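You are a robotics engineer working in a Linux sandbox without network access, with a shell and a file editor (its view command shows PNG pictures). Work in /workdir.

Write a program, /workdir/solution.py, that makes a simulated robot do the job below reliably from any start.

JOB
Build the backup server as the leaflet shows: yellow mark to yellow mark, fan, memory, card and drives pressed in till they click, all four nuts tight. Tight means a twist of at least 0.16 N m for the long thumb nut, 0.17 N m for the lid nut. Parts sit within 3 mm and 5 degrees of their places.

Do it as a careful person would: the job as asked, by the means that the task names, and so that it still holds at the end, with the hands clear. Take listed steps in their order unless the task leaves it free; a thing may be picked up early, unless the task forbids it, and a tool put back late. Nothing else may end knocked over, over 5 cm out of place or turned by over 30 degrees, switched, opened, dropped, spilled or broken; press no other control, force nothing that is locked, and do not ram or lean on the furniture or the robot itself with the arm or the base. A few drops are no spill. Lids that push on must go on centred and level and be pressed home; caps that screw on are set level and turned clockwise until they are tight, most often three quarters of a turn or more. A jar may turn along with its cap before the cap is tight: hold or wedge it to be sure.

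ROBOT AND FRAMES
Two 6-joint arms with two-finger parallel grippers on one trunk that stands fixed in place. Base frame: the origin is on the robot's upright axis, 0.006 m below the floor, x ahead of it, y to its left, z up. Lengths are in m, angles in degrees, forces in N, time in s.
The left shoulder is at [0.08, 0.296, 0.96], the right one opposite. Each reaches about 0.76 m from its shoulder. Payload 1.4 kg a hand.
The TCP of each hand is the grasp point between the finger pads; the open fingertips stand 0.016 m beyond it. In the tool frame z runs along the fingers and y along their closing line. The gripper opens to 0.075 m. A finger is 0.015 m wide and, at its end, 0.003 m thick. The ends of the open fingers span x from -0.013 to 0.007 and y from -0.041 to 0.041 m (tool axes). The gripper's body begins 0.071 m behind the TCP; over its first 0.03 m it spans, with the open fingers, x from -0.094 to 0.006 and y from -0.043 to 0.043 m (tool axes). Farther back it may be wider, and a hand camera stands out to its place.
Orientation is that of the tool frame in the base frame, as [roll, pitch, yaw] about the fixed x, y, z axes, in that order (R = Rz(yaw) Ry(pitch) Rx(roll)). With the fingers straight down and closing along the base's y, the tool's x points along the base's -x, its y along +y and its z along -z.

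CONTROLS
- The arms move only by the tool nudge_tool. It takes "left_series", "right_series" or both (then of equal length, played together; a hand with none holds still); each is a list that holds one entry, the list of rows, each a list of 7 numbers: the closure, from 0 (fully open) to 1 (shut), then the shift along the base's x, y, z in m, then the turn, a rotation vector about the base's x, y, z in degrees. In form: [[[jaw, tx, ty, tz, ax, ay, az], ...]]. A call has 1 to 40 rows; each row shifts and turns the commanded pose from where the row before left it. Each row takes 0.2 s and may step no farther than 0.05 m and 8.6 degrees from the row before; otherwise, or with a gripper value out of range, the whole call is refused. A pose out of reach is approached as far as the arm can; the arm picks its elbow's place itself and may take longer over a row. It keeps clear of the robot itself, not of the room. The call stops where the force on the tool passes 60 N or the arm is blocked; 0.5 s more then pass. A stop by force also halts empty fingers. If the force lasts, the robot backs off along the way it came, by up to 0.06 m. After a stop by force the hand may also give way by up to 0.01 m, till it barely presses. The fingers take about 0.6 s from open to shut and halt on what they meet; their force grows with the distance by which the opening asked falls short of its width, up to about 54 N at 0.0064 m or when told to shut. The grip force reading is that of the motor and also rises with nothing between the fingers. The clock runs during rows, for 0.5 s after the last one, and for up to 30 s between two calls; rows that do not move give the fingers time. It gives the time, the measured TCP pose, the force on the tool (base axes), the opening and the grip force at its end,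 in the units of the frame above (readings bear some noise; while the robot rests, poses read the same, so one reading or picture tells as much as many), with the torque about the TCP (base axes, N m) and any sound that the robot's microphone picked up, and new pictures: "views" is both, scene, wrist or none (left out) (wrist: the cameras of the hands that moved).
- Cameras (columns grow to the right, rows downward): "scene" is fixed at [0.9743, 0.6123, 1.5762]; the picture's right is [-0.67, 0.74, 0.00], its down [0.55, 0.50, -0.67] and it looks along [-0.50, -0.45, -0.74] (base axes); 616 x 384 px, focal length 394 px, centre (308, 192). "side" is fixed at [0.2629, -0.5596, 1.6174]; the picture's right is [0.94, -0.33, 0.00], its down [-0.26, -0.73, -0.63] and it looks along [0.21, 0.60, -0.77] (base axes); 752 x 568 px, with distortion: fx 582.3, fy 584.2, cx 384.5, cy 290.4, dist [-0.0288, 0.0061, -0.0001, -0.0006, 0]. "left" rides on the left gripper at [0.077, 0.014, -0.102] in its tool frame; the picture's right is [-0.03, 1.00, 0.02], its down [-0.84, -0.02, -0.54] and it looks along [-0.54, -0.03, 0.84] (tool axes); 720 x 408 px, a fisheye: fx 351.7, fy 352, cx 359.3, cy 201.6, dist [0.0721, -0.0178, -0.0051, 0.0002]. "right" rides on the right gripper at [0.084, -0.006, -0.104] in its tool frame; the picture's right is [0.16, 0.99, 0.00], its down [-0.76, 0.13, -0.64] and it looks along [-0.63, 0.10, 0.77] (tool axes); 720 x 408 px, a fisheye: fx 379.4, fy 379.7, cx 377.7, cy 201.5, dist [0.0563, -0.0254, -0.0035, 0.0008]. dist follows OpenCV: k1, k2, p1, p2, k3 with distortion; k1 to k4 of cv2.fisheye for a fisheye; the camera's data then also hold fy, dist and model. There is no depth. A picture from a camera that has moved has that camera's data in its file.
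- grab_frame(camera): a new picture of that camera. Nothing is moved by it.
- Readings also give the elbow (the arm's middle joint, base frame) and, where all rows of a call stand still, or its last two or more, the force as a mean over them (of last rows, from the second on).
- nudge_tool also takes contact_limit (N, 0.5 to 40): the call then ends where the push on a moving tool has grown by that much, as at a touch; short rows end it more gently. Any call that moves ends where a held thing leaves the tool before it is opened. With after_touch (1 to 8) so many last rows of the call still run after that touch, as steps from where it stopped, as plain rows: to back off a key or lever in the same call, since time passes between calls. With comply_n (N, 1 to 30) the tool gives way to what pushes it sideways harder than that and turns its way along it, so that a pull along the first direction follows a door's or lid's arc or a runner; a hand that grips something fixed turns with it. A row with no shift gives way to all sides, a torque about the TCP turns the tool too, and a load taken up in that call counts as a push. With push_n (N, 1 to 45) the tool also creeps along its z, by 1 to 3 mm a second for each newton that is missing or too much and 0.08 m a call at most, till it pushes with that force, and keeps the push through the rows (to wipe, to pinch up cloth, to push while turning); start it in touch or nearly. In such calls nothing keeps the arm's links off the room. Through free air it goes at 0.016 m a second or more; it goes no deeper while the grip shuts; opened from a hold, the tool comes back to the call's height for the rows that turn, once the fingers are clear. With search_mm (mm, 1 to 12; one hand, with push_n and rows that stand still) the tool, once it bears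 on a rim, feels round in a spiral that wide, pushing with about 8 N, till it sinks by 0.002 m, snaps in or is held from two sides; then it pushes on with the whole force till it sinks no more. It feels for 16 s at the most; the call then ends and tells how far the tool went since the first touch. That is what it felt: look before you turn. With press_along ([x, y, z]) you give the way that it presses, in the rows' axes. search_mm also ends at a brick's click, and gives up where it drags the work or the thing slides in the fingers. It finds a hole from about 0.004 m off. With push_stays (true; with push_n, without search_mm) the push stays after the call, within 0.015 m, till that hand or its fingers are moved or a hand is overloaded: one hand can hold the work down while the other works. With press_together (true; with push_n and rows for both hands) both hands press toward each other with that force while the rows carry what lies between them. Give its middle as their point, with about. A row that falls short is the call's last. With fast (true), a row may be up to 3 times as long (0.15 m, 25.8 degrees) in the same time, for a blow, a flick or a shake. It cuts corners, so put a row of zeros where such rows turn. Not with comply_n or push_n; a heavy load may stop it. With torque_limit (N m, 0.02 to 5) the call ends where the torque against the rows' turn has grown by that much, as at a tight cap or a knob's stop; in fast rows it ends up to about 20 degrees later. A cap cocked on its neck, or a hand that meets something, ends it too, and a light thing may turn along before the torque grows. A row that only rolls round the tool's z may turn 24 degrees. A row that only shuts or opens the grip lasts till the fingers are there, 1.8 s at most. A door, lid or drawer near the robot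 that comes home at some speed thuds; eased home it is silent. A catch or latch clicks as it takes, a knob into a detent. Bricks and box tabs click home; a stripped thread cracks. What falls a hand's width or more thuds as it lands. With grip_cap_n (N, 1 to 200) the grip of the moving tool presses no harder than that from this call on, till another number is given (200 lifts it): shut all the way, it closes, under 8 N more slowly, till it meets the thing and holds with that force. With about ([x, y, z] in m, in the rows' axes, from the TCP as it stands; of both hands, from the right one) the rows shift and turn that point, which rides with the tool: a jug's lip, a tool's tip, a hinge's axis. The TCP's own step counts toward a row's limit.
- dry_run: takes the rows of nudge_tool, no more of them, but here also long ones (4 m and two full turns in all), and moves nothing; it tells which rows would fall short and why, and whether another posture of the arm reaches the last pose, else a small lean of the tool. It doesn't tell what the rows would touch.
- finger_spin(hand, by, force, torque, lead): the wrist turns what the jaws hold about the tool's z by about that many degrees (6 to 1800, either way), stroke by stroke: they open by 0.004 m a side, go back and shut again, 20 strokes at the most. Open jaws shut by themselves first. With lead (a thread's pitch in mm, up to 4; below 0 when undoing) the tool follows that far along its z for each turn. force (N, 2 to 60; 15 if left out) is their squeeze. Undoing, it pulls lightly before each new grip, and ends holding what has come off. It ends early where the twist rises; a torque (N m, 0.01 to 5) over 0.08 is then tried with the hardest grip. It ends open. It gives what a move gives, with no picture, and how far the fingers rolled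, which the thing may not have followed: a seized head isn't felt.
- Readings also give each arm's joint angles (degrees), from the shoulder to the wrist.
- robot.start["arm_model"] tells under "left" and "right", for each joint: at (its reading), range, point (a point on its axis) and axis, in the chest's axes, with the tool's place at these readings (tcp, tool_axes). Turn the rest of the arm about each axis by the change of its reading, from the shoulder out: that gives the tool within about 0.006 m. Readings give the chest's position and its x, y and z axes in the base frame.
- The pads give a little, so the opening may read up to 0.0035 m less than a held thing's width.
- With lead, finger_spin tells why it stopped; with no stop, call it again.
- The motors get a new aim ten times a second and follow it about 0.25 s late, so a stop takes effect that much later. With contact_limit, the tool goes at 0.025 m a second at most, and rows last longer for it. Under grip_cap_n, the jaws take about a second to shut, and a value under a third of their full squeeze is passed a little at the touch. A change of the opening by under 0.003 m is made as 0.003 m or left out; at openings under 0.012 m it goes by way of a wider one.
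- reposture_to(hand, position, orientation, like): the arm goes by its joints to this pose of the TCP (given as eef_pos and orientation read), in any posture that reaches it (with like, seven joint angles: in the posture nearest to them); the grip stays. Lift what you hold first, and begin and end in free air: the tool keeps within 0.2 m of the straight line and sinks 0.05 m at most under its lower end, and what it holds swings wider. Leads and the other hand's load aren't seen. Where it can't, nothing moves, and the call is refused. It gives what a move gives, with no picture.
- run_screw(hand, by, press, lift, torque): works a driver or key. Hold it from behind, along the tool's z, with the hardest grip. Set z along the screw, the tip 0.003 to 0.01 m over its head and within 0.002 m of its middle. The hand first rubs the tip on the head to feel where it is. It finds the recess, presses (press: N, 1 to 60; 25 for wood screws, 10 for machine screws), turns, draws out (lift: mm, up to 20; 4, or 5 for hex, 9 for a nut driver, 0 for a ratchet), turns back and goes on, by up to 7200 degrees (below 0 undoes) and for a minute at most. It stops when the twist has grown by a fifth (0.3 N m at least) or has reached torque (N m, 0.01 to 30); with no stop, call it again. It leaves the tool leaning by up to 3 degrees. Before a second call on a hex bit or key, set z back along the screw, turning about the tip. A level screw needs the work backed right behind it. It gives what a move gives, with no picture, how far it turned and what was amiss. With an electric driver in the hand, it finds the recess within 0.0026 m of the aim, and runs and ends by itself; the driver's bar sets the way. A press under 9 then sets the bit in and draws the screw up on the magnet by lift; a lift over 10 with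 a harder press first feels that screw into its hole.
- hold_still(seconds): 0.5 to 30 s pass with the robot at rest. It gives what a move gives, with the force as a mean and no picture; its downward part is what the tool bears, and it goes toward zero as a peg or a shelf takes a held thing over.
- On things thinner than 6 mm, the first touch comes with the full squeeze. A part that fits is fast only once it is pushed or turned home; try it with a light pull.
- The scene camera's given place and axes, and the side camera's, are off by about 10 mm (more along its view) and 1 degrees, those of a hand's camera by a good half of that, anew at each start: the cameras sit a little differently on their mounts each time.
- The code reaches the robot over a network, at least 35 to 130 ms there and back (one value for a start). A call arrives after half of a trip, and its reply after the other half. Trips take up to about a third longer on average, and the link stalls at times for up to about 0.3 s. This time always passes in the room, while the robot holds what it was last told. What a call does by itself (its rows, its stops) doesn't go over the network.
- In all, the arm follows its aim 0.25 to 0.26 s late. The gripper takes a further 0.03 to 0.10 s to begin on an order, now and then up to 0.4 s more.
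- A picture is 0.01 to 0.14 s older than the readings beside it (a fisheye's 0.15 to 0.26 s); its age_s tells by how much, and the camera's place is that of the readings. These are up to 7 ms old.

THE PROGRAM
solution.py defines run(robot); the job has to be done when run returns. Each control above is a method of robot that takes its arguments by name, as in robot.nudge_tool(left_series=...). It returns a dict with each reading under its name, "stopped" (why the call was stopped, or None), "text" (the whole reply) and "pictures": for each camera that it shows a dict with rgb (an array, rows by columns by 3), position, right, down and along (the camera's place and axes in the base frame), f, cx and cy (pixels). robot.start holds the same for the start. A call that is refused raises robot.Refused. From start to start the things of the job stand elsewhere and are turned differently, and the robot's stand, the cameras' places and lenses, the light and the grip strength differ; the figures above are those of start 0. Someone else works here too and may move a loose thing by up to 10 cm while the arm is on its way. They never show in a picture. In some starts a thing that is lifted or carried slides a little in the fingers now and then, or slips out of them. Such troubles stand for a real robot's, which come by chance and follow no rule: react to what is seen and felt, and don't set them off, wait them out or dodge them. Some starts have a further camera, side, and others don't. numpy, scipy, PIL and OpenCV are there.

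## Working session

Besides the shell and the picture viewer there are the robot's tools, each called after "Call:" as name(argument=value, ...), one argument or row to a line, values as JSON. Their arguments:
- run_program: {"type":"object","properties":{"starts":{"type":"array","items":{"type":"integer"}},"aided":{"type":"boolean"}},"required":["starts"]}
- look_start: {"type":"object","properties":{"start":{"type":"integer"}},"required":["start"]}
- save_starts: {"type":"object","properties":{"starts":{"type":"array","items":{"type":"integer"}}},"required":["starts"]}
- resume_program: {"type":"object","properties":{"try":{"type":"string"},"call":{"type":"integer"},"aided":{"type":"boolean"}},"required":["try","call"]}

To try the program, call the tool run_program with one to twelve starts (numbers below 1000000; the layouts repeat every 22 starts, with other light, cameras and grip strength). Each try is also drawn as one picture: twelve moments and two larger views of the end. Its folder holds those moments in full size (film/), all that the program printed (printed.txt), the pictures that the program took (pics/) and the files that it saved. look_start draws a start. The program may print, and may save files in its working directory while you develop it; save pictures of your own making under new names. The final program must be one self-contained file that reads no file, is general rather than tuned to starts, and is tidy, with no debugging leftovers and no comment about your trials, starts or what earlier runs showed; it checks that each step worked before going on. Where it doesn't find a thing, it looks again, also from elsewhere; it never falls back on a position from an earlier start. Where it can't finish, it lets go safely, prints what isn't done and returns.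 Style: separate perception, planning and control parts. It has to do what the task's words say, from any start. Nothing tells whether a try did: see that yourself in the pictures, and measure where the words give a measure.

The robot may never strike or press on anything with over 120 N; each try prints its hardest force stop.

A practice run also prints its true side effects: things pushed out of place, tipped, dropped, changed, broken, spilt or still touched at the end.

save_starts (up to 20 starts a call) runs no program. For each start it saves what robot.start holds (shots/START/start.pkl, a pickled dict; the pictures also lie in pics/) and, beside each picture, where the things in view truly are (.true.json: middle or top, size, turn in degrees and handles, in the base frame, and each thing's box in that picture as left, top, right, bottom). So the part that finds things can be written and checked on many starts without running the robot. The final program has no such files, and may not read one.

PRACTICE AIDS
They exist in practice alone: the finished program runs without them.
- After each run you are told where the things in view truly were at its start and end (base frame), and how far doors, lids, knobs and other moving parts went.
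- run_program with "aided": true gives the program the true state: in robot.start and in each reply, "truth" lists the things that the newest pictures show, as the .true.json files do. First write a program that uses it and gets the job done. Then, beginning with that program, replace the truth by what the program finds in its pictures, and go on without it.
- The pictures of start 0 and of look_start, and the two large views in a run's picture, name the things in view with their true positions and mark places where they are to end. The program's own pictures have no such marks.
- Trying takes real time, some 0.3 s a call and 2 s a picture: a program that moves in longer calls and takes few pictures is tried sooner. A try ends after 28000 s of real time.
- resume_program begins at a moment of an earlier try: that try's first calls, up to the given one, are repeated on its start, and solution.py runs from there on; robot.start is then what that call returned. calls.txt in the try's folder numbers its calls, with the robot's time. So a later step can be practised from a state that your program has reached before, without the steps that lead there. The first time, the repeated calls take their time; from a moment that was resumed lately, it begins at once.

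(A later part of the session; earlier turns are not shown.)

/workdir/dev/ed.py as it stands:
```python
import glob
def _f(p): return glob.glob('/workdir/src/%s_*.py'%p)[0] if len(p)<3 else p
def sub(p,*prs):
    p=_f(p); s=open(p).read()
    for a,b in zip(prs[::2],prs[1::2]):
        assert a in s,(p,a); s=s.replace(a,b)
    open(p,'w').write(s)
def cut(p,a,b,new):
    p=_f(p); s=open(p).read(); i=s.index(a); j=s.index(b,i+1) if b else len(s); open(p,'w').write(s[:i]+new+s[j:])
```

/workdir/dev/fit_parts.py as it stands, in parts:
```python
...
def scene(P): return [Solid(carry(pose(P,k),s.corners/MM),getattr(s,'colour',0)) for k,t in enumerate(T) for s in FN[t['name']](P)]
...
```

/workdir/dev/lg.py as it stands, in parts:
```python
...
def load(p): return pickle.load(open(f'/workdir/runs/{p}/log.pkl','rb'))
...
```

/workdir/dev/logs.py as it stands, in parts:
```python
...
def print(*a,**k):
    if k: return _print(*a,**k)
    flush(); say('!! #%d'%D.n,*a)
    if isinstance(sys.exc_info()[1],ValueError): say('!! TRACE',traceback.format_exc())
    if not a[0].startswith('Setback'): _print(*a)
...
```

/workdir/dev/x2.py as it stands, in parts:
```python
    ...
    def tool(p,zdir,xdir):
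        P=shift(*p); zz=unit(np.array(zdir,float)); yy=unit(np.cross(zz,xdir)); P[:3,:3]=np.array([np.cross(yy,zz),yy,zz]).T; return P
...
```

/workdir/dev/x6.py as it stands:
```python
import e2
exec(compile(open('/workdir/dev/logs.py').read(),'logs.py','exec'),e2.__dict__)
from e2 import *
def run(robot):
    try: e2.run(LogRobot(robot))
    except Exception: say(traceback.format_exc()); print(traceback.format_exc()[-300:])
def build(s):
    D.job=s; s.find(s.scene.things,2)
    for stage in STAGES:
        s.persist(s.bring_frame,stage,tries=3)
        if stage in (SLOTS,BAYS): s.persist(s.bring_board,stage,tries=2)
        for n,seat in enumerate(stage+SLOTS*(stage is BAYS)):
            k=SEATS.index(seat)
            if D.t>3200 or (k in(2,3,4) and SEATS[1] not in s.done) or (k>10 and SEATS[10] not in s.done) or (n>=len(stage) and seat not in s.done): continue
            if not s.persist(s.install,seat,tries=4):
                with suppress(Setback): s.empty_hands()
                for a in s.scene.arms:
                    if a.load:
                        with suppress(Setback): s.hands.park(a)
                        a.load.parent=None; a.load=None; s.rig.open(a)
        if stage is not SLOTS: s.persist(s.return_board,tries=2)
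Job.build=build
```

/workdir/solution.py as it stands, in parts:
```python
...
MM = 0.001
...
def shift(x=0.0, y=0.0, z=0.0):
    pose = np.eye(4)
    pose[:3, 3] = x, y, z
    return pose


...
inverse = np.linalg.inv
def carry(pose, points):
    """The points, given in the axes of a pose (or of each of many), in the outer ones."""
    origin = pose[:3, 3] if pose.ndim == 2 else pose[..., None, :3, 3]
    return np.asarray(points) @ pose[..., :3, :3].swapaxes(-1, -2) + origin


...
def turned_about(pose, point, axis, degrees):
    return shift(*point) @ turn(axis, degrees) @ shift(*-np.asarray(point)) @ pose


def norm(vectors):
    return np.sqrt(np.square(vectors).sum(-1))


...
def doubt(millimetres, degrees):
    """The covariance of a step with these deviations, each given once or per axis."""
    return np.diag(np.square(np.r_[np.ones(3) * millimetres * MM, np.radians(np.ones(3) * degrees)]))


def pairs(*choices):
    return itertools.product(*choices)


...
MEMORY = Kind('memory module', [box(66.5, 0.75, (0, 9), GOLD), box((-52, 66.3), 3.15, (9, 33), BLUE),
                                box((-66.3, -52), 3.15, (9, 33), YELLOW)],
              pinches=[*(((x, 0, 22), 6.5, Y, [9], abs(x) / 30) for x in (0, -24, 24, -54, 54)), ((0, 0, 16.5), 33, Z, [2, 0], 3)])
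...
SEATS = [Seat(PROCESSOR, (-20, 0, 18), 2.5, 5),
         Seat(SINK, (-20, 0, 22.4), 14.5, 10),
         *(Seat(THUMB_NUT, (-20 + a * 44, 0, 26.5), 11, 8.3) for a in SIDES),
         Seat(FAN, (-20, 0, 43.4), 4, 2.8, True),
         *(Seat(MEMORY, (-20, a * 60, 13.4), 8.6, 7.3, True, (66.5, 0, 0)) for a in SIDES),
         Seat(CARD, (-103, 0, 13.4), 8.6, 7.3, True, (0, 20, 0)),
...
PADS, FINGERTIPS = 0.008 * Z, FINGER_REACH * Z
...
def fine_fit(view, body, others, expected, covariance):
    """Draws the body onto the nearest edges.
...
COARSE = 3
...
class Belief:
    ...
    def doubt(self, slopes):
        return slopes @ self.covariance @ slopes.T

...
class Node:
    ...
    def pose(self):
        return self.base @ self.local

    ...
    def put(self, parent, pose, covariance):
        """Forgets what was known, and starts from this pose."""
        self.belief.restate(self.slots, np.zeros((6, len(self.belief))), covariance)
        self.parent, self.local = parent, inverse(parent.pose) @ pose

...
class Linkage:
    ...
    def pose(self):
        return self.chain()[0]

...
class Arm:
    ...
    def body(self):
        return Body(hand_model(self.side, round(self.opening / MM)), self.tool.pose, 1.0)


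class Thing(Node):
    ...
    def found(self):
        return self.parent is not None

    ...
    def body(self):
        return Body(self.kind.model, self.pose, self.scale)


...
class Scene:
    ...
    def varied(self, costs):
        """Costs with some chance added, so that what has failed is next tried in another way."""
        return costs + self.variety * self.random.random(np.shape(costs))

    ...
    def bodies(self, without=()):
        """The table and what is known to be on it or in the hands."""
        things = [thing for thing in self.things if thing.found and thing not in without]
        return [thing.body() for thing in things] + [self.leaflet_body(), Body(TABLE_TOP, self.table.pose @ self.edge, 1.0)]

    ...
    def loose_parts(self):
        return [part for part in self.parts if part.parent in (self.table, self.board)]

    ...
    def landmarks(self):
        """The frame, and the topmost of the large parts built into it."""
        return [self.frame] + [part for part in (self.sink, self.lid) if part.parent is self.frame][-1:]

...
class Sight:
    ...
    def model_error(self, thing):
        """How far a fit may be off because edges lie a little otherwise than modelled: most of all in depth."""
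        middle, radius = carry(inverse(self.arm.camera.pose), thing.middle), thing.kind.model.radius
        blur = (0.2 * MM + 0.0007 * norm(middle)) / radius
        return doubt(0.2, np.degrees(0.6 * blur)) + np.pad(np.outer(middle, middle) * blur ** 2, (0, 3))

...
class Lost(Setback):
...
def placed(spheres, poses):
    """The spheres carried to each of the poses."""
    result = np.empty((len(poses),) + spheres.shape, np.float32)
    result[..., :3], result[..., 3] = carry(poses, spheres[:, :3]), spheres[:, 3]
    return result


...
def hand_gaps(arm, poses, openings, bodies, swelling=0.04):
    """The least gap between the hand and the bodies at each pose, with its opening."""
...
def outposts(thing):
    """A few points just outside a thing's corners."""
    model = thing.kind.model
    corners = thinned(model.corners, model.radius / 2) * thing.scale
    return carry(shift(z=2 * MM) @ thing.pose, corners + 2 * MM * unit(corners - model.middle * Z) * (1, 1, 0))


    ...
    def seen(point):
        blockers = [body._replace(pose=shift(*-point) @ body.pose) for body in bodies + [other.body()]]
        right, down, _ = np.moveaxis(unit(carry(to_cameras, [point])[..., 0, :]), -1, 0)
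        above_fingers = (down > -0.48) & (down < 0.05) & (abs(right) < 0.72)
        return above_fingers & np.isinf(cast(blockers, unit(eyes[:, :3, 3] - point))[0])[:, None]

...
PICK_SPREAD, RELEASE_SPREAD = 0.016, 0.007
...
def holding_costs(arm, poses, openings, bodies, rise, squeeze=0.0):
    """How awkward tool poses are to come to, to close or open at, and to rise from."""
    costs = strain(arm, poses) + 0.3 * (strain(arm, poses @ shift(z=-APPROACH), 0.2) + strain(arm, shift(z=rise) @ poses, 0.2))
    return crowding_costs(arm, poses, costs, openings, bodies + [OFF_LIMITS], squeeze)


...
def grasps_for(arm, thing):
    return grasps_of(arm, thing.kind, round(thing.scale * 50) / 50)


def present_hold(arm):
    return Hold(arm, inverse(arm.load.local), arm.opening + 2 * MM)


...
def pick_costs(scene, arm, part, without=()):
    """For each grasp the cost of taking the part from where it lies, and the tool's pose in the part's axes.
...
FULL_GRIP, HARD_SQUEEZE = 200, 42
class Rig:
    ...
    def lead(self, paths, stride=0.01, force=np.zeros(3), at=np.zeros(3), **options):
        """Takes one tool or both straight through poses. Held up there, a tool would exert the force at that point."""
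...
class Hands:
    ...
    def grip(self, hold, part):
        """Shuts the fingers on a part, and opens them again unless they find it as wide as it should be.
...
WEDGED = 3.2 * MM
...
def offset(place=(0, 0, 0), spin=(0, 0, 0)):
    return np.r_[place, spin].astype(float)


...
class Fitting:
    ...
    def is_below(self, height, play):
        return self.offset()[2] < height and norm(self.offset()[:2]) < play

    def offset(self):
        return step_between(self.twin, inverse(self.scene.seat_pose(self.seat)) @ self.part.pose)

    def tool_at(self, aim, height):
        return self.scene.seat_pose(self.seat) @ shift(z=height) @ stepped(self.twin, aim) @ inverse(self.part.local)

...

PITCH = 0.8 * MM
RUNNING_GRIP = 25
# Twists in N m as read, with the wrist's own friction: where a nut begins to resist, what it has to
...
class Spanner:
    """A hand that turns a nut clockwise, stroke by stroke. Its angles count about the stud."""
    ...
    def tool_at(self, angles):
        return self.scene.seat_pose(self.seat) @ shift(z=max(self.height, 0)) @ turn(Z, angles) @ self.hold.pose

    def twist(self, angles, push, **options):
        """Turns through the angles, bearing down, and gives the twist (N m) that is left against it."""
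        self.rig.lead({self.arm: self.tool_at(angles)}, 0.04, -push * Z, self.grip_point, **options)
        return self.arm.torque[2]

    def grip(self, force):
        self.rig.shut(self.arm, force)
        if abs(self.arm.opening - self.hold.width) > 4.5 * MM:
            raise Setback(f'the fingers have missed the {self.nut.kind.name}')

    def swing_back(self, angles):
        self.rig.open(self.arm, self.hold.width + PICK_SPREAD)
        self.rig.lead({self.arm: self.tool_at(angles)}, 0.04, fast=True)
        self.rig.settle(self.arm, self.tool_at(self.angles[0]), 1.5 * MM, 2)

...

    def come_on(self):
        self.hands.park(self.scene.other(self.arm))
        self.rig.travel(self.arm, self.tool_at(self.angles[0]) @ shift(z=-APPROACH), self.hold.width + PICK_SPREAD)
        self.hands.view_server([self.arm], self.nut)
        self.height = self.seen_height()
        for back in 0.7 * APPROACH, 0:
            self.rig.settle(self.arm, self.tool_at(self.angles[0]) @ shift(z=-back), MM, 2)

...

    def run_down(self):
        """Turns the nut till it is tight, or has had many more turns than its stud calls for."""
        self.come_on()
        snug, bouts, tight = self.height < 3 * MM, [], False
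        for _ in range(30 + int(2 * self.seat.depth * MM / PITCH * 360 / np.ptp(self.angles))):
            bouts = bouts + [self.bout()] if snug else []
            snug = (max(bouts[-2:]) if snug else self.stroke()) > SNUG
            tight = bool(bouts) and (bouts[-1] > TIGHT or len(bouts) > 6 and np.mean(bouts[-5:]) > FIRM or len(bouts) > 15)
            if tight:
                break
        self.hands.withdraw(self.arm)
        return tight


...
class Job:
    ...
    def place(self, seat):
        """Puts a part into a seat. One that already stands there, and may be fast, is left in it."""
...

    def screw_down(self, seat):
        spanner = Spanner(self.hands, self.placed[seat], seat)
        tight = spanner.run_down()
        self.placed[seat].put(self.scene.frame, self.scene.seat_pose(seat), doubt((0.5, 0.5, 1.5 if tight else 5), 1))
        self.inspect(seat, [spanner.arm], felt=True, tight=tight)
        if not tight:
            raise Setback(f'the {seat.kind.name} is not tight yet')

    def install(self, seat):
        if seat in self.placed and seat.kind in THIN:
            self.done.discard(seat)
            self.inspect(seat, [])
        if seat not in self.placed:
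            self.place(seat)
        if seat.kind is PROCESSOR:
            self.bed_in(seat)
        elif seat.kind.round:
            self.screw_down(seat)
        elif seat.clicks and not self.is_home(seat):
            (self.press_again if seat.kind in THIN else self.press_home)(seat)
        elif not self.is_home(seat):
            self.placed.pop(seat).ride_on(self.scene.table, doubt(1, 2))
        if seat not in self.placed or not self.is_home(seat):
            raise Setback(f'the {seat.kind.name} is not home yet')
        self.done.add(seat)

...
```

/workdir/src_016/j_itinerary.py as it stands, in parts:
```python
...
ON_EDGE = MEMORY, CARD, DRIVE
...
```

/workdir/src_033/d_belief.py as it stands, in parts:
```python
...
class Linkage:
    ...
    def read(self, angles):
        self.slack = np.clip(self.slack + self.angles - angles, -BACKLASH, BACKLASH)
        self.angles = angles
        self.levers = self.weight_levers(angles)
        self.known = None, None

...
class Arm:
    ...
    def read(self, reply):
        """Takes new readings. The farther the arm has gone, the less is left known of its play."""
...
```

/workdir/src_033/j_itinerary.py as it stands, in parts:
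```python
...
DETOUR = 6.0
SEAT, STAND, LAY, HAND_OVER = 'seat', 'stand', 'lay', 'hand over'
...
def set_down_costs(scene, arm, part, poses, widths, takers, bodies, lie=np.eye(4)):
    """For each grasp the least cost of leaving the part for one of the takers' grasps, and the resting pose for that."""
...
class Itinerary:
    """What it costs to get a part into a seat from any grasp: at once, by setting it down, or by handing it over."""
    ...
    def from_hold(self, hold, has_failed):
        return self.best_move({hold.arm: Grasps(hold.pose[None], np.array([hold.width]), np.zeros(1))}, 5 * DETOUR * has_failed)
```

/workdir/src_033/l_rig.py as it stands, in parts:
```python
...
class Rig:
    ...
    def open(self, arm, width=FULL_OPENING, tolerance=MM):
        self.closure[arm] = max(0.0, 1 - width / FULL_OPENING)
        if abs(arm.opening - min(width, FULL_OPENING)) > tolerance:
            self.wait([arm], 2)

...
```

View /workdir/v/b.png

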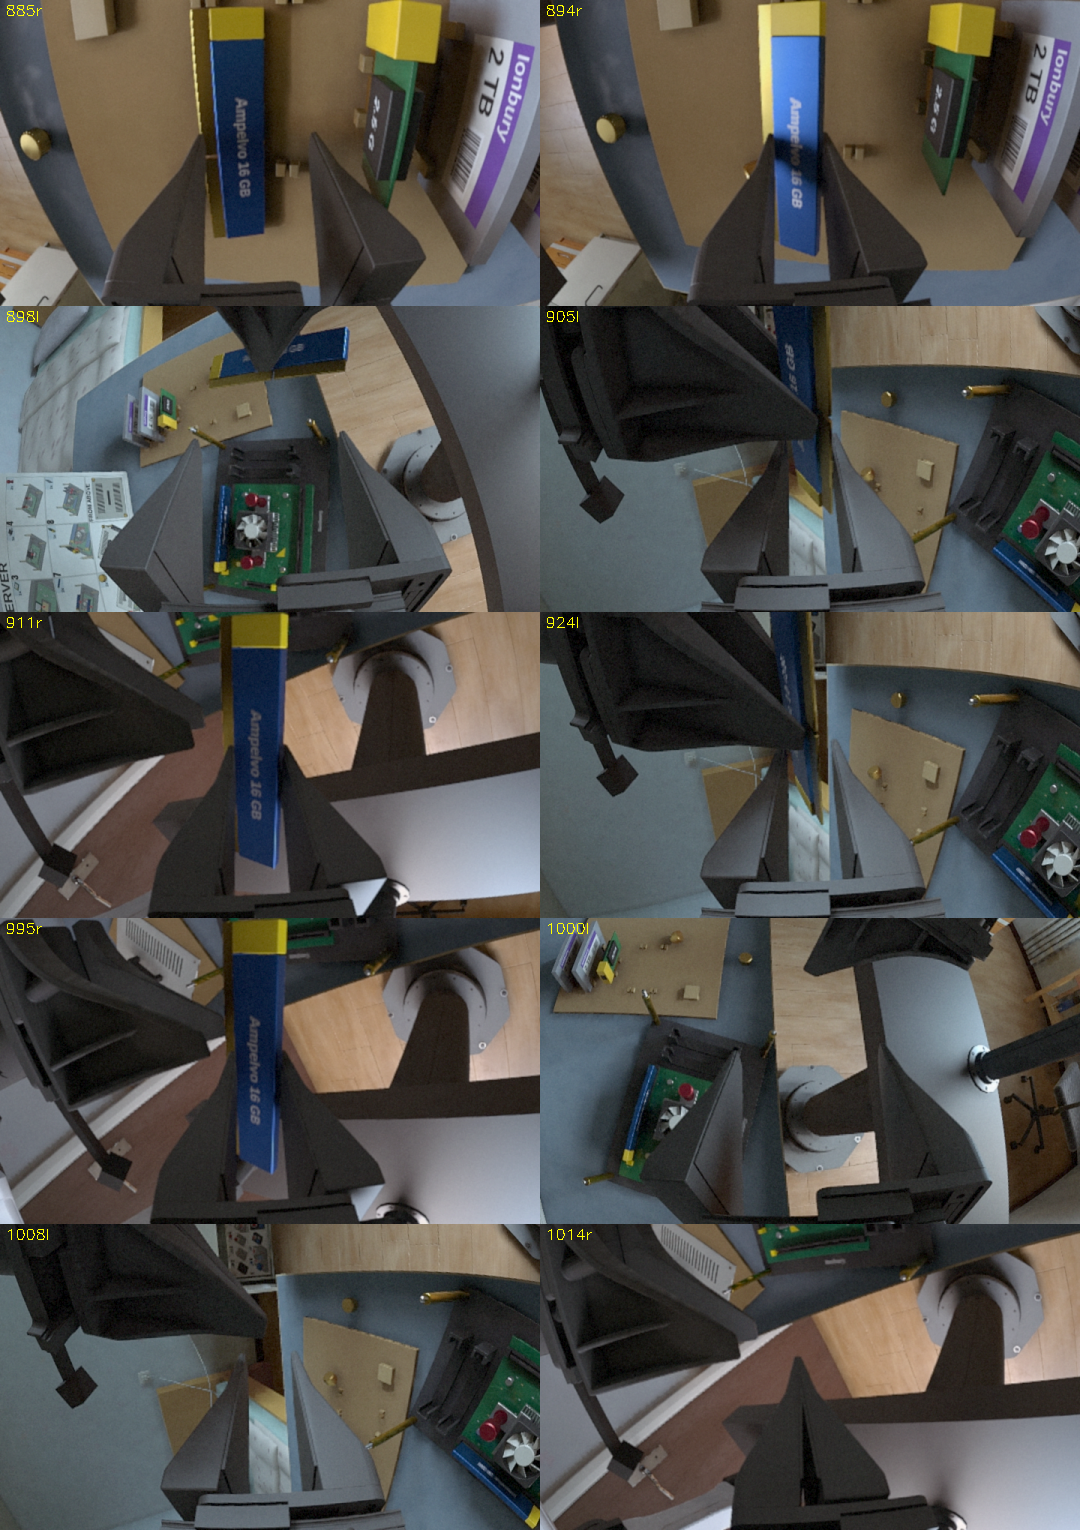

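View /workdir/v/a.png

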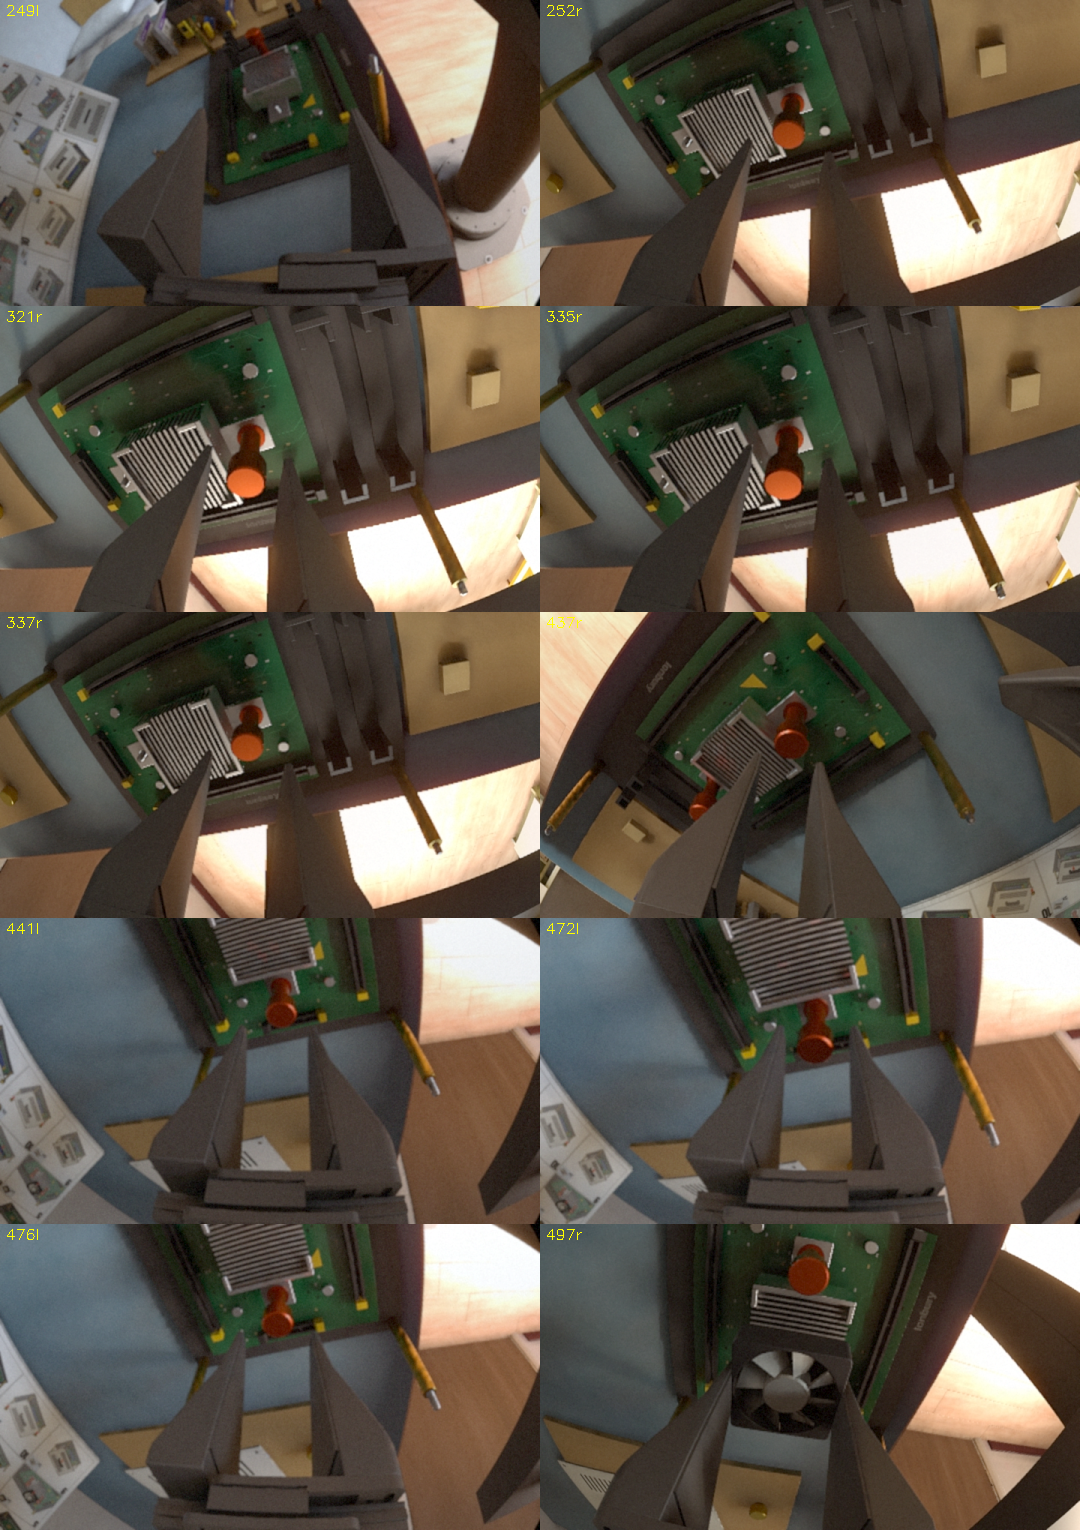

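```bash
cd /workdir/dev; grep -n -i "spanner" -A7 x6.py | head -40; for s in 202 203 205 206 207 208 209 211; do grep -h -E "^ *(stroke|bout|spanner|nut |turn)" ../runs/031_start$s/say.txt | grep -v strokes | head -0; done; sh sy.sh 031 207 230 340 200 | tail -12; sed -n '/^def handing_over/,/^def set_down_costs/p' ../src/j_itinerary.py; grep -n "handing_over" -B6 -A8 ../src/j_itinerary.py | sed -n '16,80p'
```

```text
 twist 0 T 0.37>0.34 lag [-1.6 0.4 -2. 0.1 0.5 3.] h -1.1 grip 51.4 t 567.0 F [-0.1 -1.4 5.1]
 #325 look r:frame 0.84/209 d0.9 r:sink 0.84/160 d0.8
 twist 0 T -0.03>0.40 lag [-1.3 0.2 -1. 0.1 0.4 1.7] h -1.1 grip 51.9 t 574.1 F [-5.8 -7.5 6.]
 twist 0 T 0.40>0.27 lag [-1.1 0.4 -0.8 0.2 0.4 2.1] h -1.1 grip 52.2 t 574.8 F [4. 3.6 6.]
 twist 0 T 0.27>0.30 lag [-0.9 0.1 -1.1 0.2 0.5 2.4] h -1.1 grip 51.7 t 575.6 F [1.1 0.3 5.5]
 twist 0 T 0.30>0.32 lag [-0.9 -0.3 -1.4 0.2 0.6 2.4] h -1.1 grip 52.2 t 576.3 F [-3. -5. 5.3]
 twist 0 T 0.32>0.40 lag [-1.7 0.3 -1.5 0.3 0.7 2.5] h -1.1 grip 51.5 t 577.1 F [-5.6 -7.3 6.5]
 #335 look r:frame 0.81/208 d1.1 r:sink 0.84/159 d0.7
 twist 0 T 0.02>0.30 lag [-1.5 0.9 -0.6 0.3 0.5 1.9] h -1.1 grip 51.5 t 583.7 F [0.4 -1.3 5.5]
 twist 0 T 0.30>0.31 lag [-1.5 0.4 -0.8 0.3 0.5 2.3] h -1.1 grip 52.4 t 584.5 F [-5. -4.9 2.7]
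 twist 0 T 0.31>0.37 lag [-1. 0.2 -1. 0.1 0.7 2.4] h -1.1 grip 52.2 t 585.2 F [-2.9 -3.8 6.4]
 twist 0 T 0.37>0.38 lag [-1.1 -0.2 -1. 0.3 0.5 2.9] h -1.1 grip 51.8 t 586.0 F [1.5 0.2 5.9]
--
170-        return costs, rests @ spins
171-
172-    def moves(self, action, arm, grasps):
173-        """The moves of one sort from these grasps, the best first."""
174-        poses, widths, costs = grasps
175-        held = poses if arm.load else inverse([squared(self.part.kind, local) for local in inverse(poses)])
176:        onward = {SEAT: self.seating, STAND: self.standing, LAY: self.laying, HAND_OVER: self.handing_over}[action]
177-        further, targets = onward(arm, held, widths)
178-        costs = costs[:, None] + further.reshape(len(costs), -1)
179-        for k, way in zip(*np.unravel_index(np.argsort(costs, None)[:min(np.isfinite(costs).sum(), 40)], costs.shape)):
180-            target = targets[k][way] if action == HAND_OVER else targets[k]
181-            if action != HAND_OVER or meeting_pose(self.scene, Hold(arm, held[k], widths[k]), target) is not None:
182-                yield Move(costs[k, way], Hold(arm, poses[k], widths[k]), action, target)
183-
184-    def best_move(self, starts, reluctance=0):
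```

```bash
cd /workdir/dev; sed -n '/    def handing_over/,/    def [a-z]*ing(self/p' ../src/j_itinerary.py | head -40; sed -n '/^def meeting_pose/,/^def /p' ../src/j_itinerary.py | head -30; cat > tt.py <<'E'
import re,glob
for f in sorted(glob.glob('/workdir/runs/031_start*/say.txt')+glob.glob('/workdir/runs/02[2345]_start*/say.txt')):
    out=[]
    for blk in open(f).read().split('* STEP ')[1:]:
        T=re.findall(r'twist (\d+) T (\S+)>(\S+) lag.*? h (\S+) grip (\S+)',blk)
        if T: out.append('%s:h%s/%.1ft/%d'%(blk.split()[0],T[0][3],sum(int(t[0])+15*(t[0]!='0') for t in T)/360, sum(t[0]=='0' for t in T)))
    if out: print(f.split('/')[3][9:],' '.join(out))
E
python tt.py
```

```text
    def handing_over(self, arm, poses, widths):
        """For each grasp the costs of getting to the seat by way of each of the other hand's holds, and these holds."""
        other = self.scene.other(arm)
        costs = self.handovers(arm, poses, meeting_ease(self.scene, arm, poses)) + self.relayed[other]
        return costs, [[Hold(other, pose, width) for pose, width, _ in zip(*self.grasps[other])]] * len(poses)

    def standing(self, arm, poses, widths):
def meeting_poses(scene):
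    """Poses, turned every way, that a part may have between the two hands."""
    random, poses = np.random.default_rng(0), np.tile(np.eye(4), (6000, 1, 1))
    poses[:, :3, :3] = Rotation.from_quat(random.standard_normal((len(poses), 4))).as_matrix()
    poses[:, :3, 3] = random.uniform((0.3, -0.1, 0.17), (0.48, 0.1, 0.26), (len(poses), 3))
    return scene.table.pose @ poses


def meeting_ease(scene, arm, poses):
def meeting_pose(scene, giving, taking):
    """Where a part can best pass from one hold to the other, if anywhere."""
    holds, bodies = (giving, taking), scene.bodies(without=[giving.arm.load]) + [OFF_LIMITS]
    ease = np.prod([meeting_ease(scene, hold.arm, [hold.pose])[0] for hold in holds], 0)
    for pose in meeting_poses(scene)[np.argsort(-ease)[:min(np.count_nonzero(ease), 60)]]:
        a, b = (arm_spheres(arm, arm.linkage.angles_for(pose @ grasp @ [shift(), shift(z=-APPROACH)]), opening_for(width), False)
                for arm, grasp, width in holds)
        if gaps(np.hstack([a, b]), bodies).min() > 0.02 and sphere_gaps(a, b[0]).min() > 0:
            return pose
    return None


class Itinerary:
    """What it costs to get a part into a seat from any grasp: at once, by setting it down, or by handing it over."""

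    def __init__(self, scene, part, seat):
        self.scene, self.part, self.seat = scene, part, seat
        self.grasps, self.direct = {arm: grasps_all_round(arm, part) for arm in scene.arms}, {}
        for arm in scene.arms:
            poses, widths, costs = grasps_for(arm, part)
            self.direct[arm] = np.resize(self.seating(arm, poses, widths)[0] + costs, len(self.grasps[arm].costs))
157 2:h2.7/6.2t/47 3:h3.3/4.4t/40 11:h2.4/4.1t/40 12:h2.6/5.0t/14
158 2:h4.6/7.5t/34 3:h4.8/6.4t/35 11:h2.5/3.7t/9 12:h2.7/3.8t/7
160 2:h3.3/5.6t/10 3:h3.3/4.4t/35 11:h2.7/3.8t/6 12:h2.4/3.8t/6
161 2:h3.6/5.6t/10 3:h3.5/4.4t/35 11:h3.0/4.1t/9 12:h2.7/3.8t/8
162 2:h5.3/8.1t/3 3:h5.3/6.9t/10 11:h3.0/3.8t/2
163 2:h4.4/8.1t/9 3:h4.7/6.9t/20 11:h2.5/3.8t/13
164 2:h5.1/6.9t/37 3:h4.8/6.2t/38 11:h3.0/4.6t/8 12:h2.9/4.3t/8
165 2:h3.1/6.2t/40 3:h3.7/6.2t/37 11:h3.1/5.8t/9 12:h3.3/5.0t/9
166 2:h3.4/6.2t/4 3:h3.3/4.7t/32 11:h2.9/5.0t/6 12:h3.7/5.2t/2
169 2:h4.1/8.1t/34 3:h4.4/6.2t/38 11:h2.7/4.1t/9 12:h3.1/4.4t/22
170 2:h4.1/6.2t/35 3:h4.3/5.0t/37 11:h2.7/4.7t/7
171 2:h3.7/6.9t/10 11:h3.8/5.2t/4
172 2:h3.7/7.0t/35 3:h3.8/6.2t/35 11:h2.7/5.2t/7 12:h3.3/5.0t/2
173 2:h3.5/5.8t/5 3:h3.7/4.4t/30 11:h2.8/4.7t/6 12:h3.3/4.6t/2
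174 2:h5.4/8.1t/30 3:h5.4/6.4t/36 11:h3.5/5.0t/5 12:h3.7/4.9t/5
175 2:h5.2/7.6t/36 3:h5.0/6.2t/38 11:h2.5/5.0t/9 12:h4.5/5.0t/5
180 2:h4.7/7.5t/12 3:h5.1/6.4t/39 11:h2.7/3.8t/9 12:h1.9/3.8t/9
181 2:h5.3/8.1t/10 3:h5.4/6.9t/25 11:h3.7/4.2t/2 12:h2.9/4.4t/7
182 2:h3.0/5.6t/12 3:h2.9/4.4t/39 11:h1.7/3.4t/20 12:h2.5/3.8t/6
202 2:h4.7/7.5t/10 3:h4.7/6.4t/35 11:h2.8/3.7t/6 12:h2.5/3.8t/6
203 2:h5.4/8.8t/39 3:h4.8/6.9t/39 11:h2.2/4.1t/9 12:h3.2/4.4t/47
204 2:h3.4/5.6t/5 3:h3.0/4.4t/39 11:h1.9/3.8t/6 12:h2.5/3.5t/6
205 2:h3.6/5.6t/4 3:h3.7/4.4t/24 11:h2.2/4.1t/6 12:h4.0/3.8t/2
206 2:h5.2/8.8t/5 3:h5.2/6.9t/24 11:h2.3/3.8t/6 12:h2.4/3.3t/9
207 2:h4.5/8.8t/14 3:h4.5/6.9t/25 11:h2.2/4.4t/6 12:h2.1/4.1t/6
208 2:h4.6/7.5t/14 3:h4.4/5.8t/35 11:h2.8/4.5t/9 12:h3.3/4.4t/4
209 2:h3.2/7.5t/38 3:h3.3/5.0t/40 11:h2.9/4.7t/7 12:h3.1/5.0t/3
210 2:h3.1/6.2t/10 3:h3.1/6.4t/22 11:h2.8/5.2t/7
211 2:h3.7/7.0t/5 3:h4.2/5.8t/25 11:h3.2/4.7t/2 12:h3.4/5.0t/2
212 2:h4.0/6.9t/15 3:h4.5/6.2t/20 11:h3.2/4.4t/2
```

```bash
cd /workdir; sed -n '/    def handovers/,/    def handing_over/p' src/j_itinerary.py; sed -n '/^def hand_spheres/,/^def placed/p' src/h_paths.py; grep -n '.\{131,\}' src/*.py | sed 's/^src.//'
```

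```text
    def handovers(self, arm, poses, ease):
        """The cost of passing the part from each of these grasps to each of the other hand's."""
        other, rows = self.scene.other(arm), []
        for pose in poses:
            spheres = placed(hand_spheres(other, 24), inverse(pose) @ self.grasps[other].poses)
            cells = np.moveaxis(spheres[..., :3] - AROUND_HAND[0, 0, 0], -1, 0) / (6 * MM)
            rows.append((map_coordinates(room_round(arm), cells, order=1, cval=1) - 1.35 * spheres[..., 3]).min(1))
        choice = ease @ self.ease[other].T
        costs = DETOUR + 8 * np.exp(-np.array(rows) / (7 * MM)) + 1 / (choice + 0.01)
        return np.where((np.array(rows) > 3 * MM) & (choice > 0.1), costs, np.inf)

    @cached_property
    def relayed(self):
        """For each grasp the cost of getting to the seat with up to two handovers."""
        left, right = self.scene.arms
        links, costs = self.handovers(left, self.grasps[left].poses, self.ease[left]), self.direct
        for _ in range(2):
            onward = {left: (links + costs[right]).min(1), right: (links.T + costs[left]).min(1)}
            costs = {arm: np.minimum(self.direct[arm], self.grasps[arm].costs + onward[arm]) for arm in onward}
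        return costs

    def handing_over(self, arm, poses, widths):
def hand_spheres(arm, opening, swelling=0.04):
    """Spheres (x, y, z, radius) that fill the hand at an opening in mm, swollen away from the fingertips."""
    edges = hand_model(arm.side, opening).points / MM
    tips = edges[:, 2] > -8
    rows = [(*point, 0) for point in np.vstack([thinned(edges[tips], 5), thinned(edges[~tips], 12)])]
    filling = ((-5, 3, -5, 3), (-6, 5, -20, 5), (-22, 3, -20, 3), (-5, 9, -36, 8), (-22, 6, -36, 5),
               (-37, 7, -38, 6), (-4, 13, -54, 11), (-20, 13, -56, 9), (-3, 12, -71, 12), (-42, 12, -56, 10),
               (-38, 4, -21, 4), (-52, 7, -38, 7), (-64, 9, -50, 9), (-77, 12, -63, 11))
    rows += [(x, a * (y + opening / 2), z, radius) for (x, y, z, radius), a in pairs(filling, SIDES)]
    rows += [(x, y, -82, 12) for x, y in pairs(np.linspace(-85, -2, 6), np.linspace(-34, 34, 5))]
    rows += [(-44, 0, z, radius) for z, radius in ((-120, 48), (-165, 42), (-200, 42))]
    lens = carry(arm.camera.local, [(a * 0.012, 0, -0.014) for a in SIDES]) / MM
    rows += [(*point, 22) for point in lens] + [(x, 0, -120, 20) for x in (20, 50)]
    rows = np.array(rows) * MM
    rows[:, 3] += swelling * np.minimum(FINGER_REACH - rows[:, 2], 0.1)
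    return rows


def placed(spheres, poses):
b_models.py:94:        solids += [box((x - 1.75, x + 1.75), (a * 33.2, a * 76.8), (4, 4.1), BLACK, plain=abs(x) < 90) for x in range(-90, 91, 10)]
b_models.py:128:              pinches=[*(((x, 0, 22), 6.5, Y, [9], abs(x) / 30) for x in (0, -24, 24, -54, 54)), ((0, 0, 16.5), 33, Z, [2, 0], 3)])
cc_colours.py:22:    rgb = cv2.resize(view.rgb, tuple(view.size // COARSE), interpolation=cv2.INTER_AREA) if grid is None else sample(view.rgb, grid)
e_scene.py:70:        alike = sum(part.found and part.kind is thing.kind and norm((part.middle - thing.middle)[:2]) < 0.02 for part in self.parts)
e_scene.py:189:        return fine_fit(self.view, body._replace(pose=start), others + self.hands, body.pose, covariance + self.model_error(thing))
e_scene.py:255:    return part.local @ turned_about(np.eye(4), model.middle * part.scale, np.eye(3)[np.ptp(model.corners, axis=0).argmax()], degrees)
g_survey.py:119:                odds -= 0.15 * any(kind is part.kind and norm(place - pose[:3, 3]) < 0.02 for kind, place in self.scene.false_finds)
h_paths.py:219:    eyes = (shift(*middle) @ bearings.reshape(-1, 1, 4, 4) @ [shift(z=-d) for d in (0.2, 0.245, 0.285, 0.33, 0.4, 0.48)]).reshape(-1, 4, 4)
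h_paths.py:229:    shares = [np.mean([seen(point) for point in group], 0) for group in (points, np.vstack(list(map(outposts, scene.landmarks()))))]
i_grasps.py:89:    skews = sorted((stiffness * ((tip / 8) ** 2 + (twist / 9) ** 2), tip, twist) for tip, twist in pairs(range(-24, 25, 8), range(-24, 25, 12)))
i_grasps.py:97:            costs[better], poses[better] = found.min(0)[better], inverse(rest) @ trials[found.argmin(0), range(len(costs))][better]
i_grasps.py:173:            options.append((hauling.min() / 3 + pick_costs(scene, arm, part)[0].min() + 20 * norm(move), holds[hauling.argmin()], move))
j_itinerary.py:169:        costs, rests = set_down_costs(self.scene, arm, part, spins @ poses, widths, takers, self.scene.bodies(without=[part]), lie)
k_frame.py:171:        options += [(cost, Hold(arm, *grasp), rest) for cost, rest, *grasp in zip(costs[best] + onward, rests, poses[best], widths)]
k_frame.py:194:        costs = scene.varied(costs + holding_costs(arm, np.array(way)[:, None] @ poses, widths + 2 * PICK_SPREAD, bodies, 0.03).max(0))
l_rig.py:132:        if opening and hand_gaps(arm, np.array([arm.tool.pose] * 3), np.linspace(arm.opening, opening, 3), self.scene.bodies()).min() > 5 * MM:
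m_hands.py:119:        rocked = [turned_about(pose, arm.load.pose[:3, 3], pose[:3, 0], side * rocking) for pose, side in pairs(poses, (1, -1, 0))]
o_fitting.py:54:        return self.seat.clicks and (self.rig.clicked or self.part.kind in ON_EDGE and self.is_below(WEDGED, 7 * MM) and not beside)
o_fitting.py:174:                self.rig.lead({self.arm: [self.arm.tool.pose, shift(z=height + 4 * MM - self.offset()[2]) @ self.arm.tool.pose]}, 0.004)
```

```bash
cd /workdir/dev; cat > /tmp/e.py <<'E'
from ed import *
sub('j', "costs = DETOUR + 8 * np.exp(-np.array(rows) / (7 * MM)) + 1 / (choice + 0.01)",
 "wariness = (20 if self.part.kind is MEMORY else 8) * (1 + self.scene.variety)\n        costs = DETOUR + wariness * np.exp(-np.array(rows) / (7 * MM)) + 1 / (choice + 0.01)",
 "        costs, rests = set_down_costs(self.scene, arm, part, spins @ poses, widths, takers, self.scene.bodies(without=[part]), lie)",
 "        bodies = self.scene.bodies(without=[part])\n        costs, rests = set_down_costs(self.scene, arm, part, spins @ poses, widths, takers, bodies, lie)")
sub('p', '''    def come_on(self):''', '''    def back_off(self):
        """Frees a nut that binds by turning it a little way back."""
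        angles = self.angles[:7]
        self.rig.lead({self.arm: self.tool_at(angles)}, 0.04, fast=True)
        self.grip(FULL_GRIP)
        self.twist(angles[::-1], 2.5)
        self.swing_back(angles[:1])

    def come_on(self):''', '''        """Turns the nut till it is tight, or has had many more turns than its stud calls for."""
        self.come_on()
''', '''        """Turns the nut till it resists, or has had many more turns than its stud calls for. Tells whether it is tight.

        One that resists while it is still high on its stud only binds."""
        self.come_on()
        if has_bound and self.height > SEATED:
            self.back_off()
''', "def run_down(self):", "def run_down(self, has_bound):", "        return tight\n", "        return tight and self.height < SEATED + 0.4 * MM * self.scene.variety\n",
"PITCH = 0.8 * MM\n", "PITCH, SEATED = 0.8 * MM, 1.8 * MM\n")
sub('z', "    def screw_down(self, seat):", "    def screw_down(self, seat, again):", "spanner.run_down()", "spanner.run_down(again)",
"""        if seat not in self.placed:
            self.place(seat)
""", """        again = seat in self.placed
        if not again:
            self.place(seat)
""", "self.screw_down(seat)", "self.screw_down(seat, again)")
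sub('b', "plain=abs(x) < 90) for x in range(-90, 91, 10)]", "plain=abs(x) < 90)\n                   for x in range(-90, 91, 10)]",
 "-54, 54)), ((0, 0, 16.5)", "-54, 54)),\n                       ((0, 0, 16.5)")
sub('cc', "    rgb = cv2.resize(view.rgb, tuple(view.size // COARSE), interpolation", "    size = tuple(view.size // COARSE)\n    rgb = cv2.resize(view.rgb, size, interpolation")
sub('e', "< 0.02 for part in self.parts)", "< 0.02\n                    for part in self.parts)",
 "        return fine_fit(self.view, body._replace(pose=start), others + self.hands, body.pose, covariance + self.model_error(thing))",
 "        covariance = covariance + self.model_error(thing)\n        return fine_fit(self.view, body._replace(pose=start), others + self.hands, body.pose, covariance)",
 "    return part.local @ turned_about(np.eye(4), model.middle * part.scale, np.eye(3)[np.ptp(model.corners, axis=0).argmax()], degrees)",
 "    line = np.eye(3)[np.ptp(model.corners, axis=0).argmax()]\n    return part.local @ turned_about(np.eye(4), model.middle * part.scale, line, degrees)")
sub('g', "< 0.02 for kind, place in", "< 0.02\n                                   for kind, place in")
sub('h', "    eyes = (shift(*middle) @ bearings.reshape(-1, 1, 4, 4) @ [shift(z=-d) for d in (0.2, 0.245, 0.285, 0.33, 0.4, 0.48)]).reshape(-1, 4, 4)",
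 "    standoffs = [shift(z=-distance) for distance in (0.2, 0.245, 0.285, 0.33, 0.4, 0.48)]\n    eyes = (shift(*middle) @ bearings.reshape(-1, 1, 4, 4) @ standoffs).reshape(-1, 4, 4)",
 "    shares = [np.mean([seen(point) for point in group], 0) for group in (points, np.vstack(list(map(outposts, scene.landmarks()))))]",
 "    server = np.vstack([outposts(thing) for thing in scene.landmarks()])\n    shares = [np.mean([seen(point) for point in group], 0) for group in (points, server)]")
sub('i', "tip, twist) for tip, twist in pairs(", "tip, twist)\n                   for tip, twist in pairs(",
 "            costs[better], poses[better] = found.min(0)[better], inverse(rest)", "            costs[better] = found.min(0)[better]\n            poses[better] = inverse(rest)",
 "            options.append((hauling.min() / 3 + pick_costs(scene, arm, part)[0].min() + 20 * norm(move), holds[hauling.argmin()], move))",
 "            taking = pick_costs(scene, arm, part)[0].min()\n        options.append((hauling.min() / 3 + taking + 20 * norm(move), holds[hauling.argmin()], move))")
sub('k', "rest) for cost, rest, *grasp in zip(", "rest)\n                    for cost, rest, *grasp in zip(",
 "        costs = scene.varied(costs + holding_costs(arm, np.array(way)[:, None] @ poses, widths + 2 * PICK_SPREAD, bodies, 0.03).max(0))",
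 "        tools = np.array(way)[:, None] @ poses\n        costs = scene.varied(costs + holding_costs(arm, tools, widths + 2 * PICK_SPREAD, bodies, 0.03).max(0))")
sub('l', "        if opening and hand_gaps(arm, np.array([arm.tool.pose] * 3), np.linspace(", "        here = np.array([arm.tool.pose] * 3)\n        if opening and hand_gaps(arm, here, np.linspace(")
sub('m', "side * rocking) for pose, side in", "side * rocking)\n                  for pose, side in")
sub('o', "        return self.seat.clicks and (self.rig.clicked or self.part.kind in ON_EDGE and self.is_below(WEDGED, 7 * MM) and not beside)",
 "        wedged = self.part.kind in ON_EDGE and self.is_below(WEDGED, 7 * MM) and not beside\n        return self.seat.clicks and (self.rig.clicked or wedged)",
 "                self.rig.lead({self.arm: [self.arm.tool.pose, shift(z=height + 4 * MM - self.offset()[2]) @ self.arm.tool.pose]}, 0.004)",
 "                lifted = shift(z=height + 4 * MM - self.offset()[2]) @ self.arm.tool.pose\n                self.rig.lead({self.arm: [self.arm.tool.pose, lifted]}, 0.004)")
E
PYTHONPATH=. python /tmp/e.py; sed -n '/^def room_round/,/^def /p' ../src/j_itinerary.py | head -8; grep -n "run_down\|screw_down" x6.py; cat > tt.py <<'E'
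from x6 import *
import builtins,time,glob; print=builtins.print
np.set_printoptions(precision=3,suppress=True)
j,D.truth=pickle.load(open('/workdir/runs/031_start210/ck_p5_603.pkl','rb')); sc=j.scene
p=[q for q in sc.loose_parts() if q.kind is MEMORY][0]; a=sc.arms[1]
g=grasps_for(a,p)
for k in [k for k in range(len(g.costs)) if g.widths[k]>0.02 and abs(g.poses[k][1,2])>0.999][:4]:
    p.put(a.tool,a.tool.pose@inverse(g.poses[k]),doubt(1,1)); a.load=p; a.opening=0.022
    for v in 0,1:
        sc.variety=v; m=Itinerary(sc,p,SEATS[6]).from_hold(present_hold(a),False)
        print(k,v,m.action,round(m.cost,1), (carry(m.target.pose,FINGERTIPS)*1000).round(), m.target.pose[:3,2]) if m.action==HAND_OVER else print(k,v,m.action)
class R:
    def __getattr__(s,n): return lambda *a,**k: print(n,[np.shape(v) for x in a if isinstance(x,dict) for v in x.values()],end='; ')
s=Spanner(j.hands,j.placed[SEATS[3]],SEATS[3]); s.rig=R(); s.arm.opening=s.hold.width
try: s.back_off()
except Exception as e: print('EXC',repr(e))
E
timeout 60 python tt.py 2>&1 | tail -14; cd ..; cat src/*.py > solution.py; python dev/lint.py | head -3; python -c "import ast;ast.parse(open('solution.py').read())"
```

```text
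def room_round(arm):
    """The gap to the half-open hand, at each point of a grid in the tool's axes."""
    room = np.ones(AROUND_HAND.shape[:3], np.float32)
    for sphere in hand_spheres(arm, 24).astype(np.float32):
        room = np.minimum(room, norm(AROUND_HAND - sphere[:3]) - 1.35 * sphere[3])
    return room


3551 lines; longest 130 ; >130: 0 >120: 77
unused ['run']
undefined []
```

```bash
cd /workdir/dev; uptime; ps aux --sort=-%cpu | head -4 | cut -c1-150; sed -i 's/>0.999\]\[:4\]/>0.999][:1]/' tt.py; time timeout 45 python -u tt.py 2>&1 | tail -14
```

```text
 13:01:24 up 16:42,  0 users,  load average: 0.64, 0.22, 0.23
USER       PID %CPU %MEM    VSZ   RSS TTY      STAT START   TIME COMMAND
root         1  0.4  0.3  65672 13524 ?        S<Ll Jan05   4:10 /process_api --firecracker-init --addr 0.0.0.0:2024 --max-ws-buffer-size 32768 --bloc
root     10316  0.1  0.0      0     0 ?        I    12:57   0:00 [kdamond.0]
318 0 hand over 19.3 [-26.   0.  13.] [-0.174  0.    -0.985]
318 1 hand over 23.4 [-45.   0.  24.] [0.985 0.    0.174]
lead [(7, 4, 4)]; shut []; lead [(7, 4, 4)]; EXC AttributeError("type object 'D' has no attribute 'last'")
real	0m15.872s
user	0m15.819s
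sys	0m0.048s
```

```bash
cd /workdir; cp -r src src_034; cat src/*.py | cmp - solution.py
```

```text
(no output)
```

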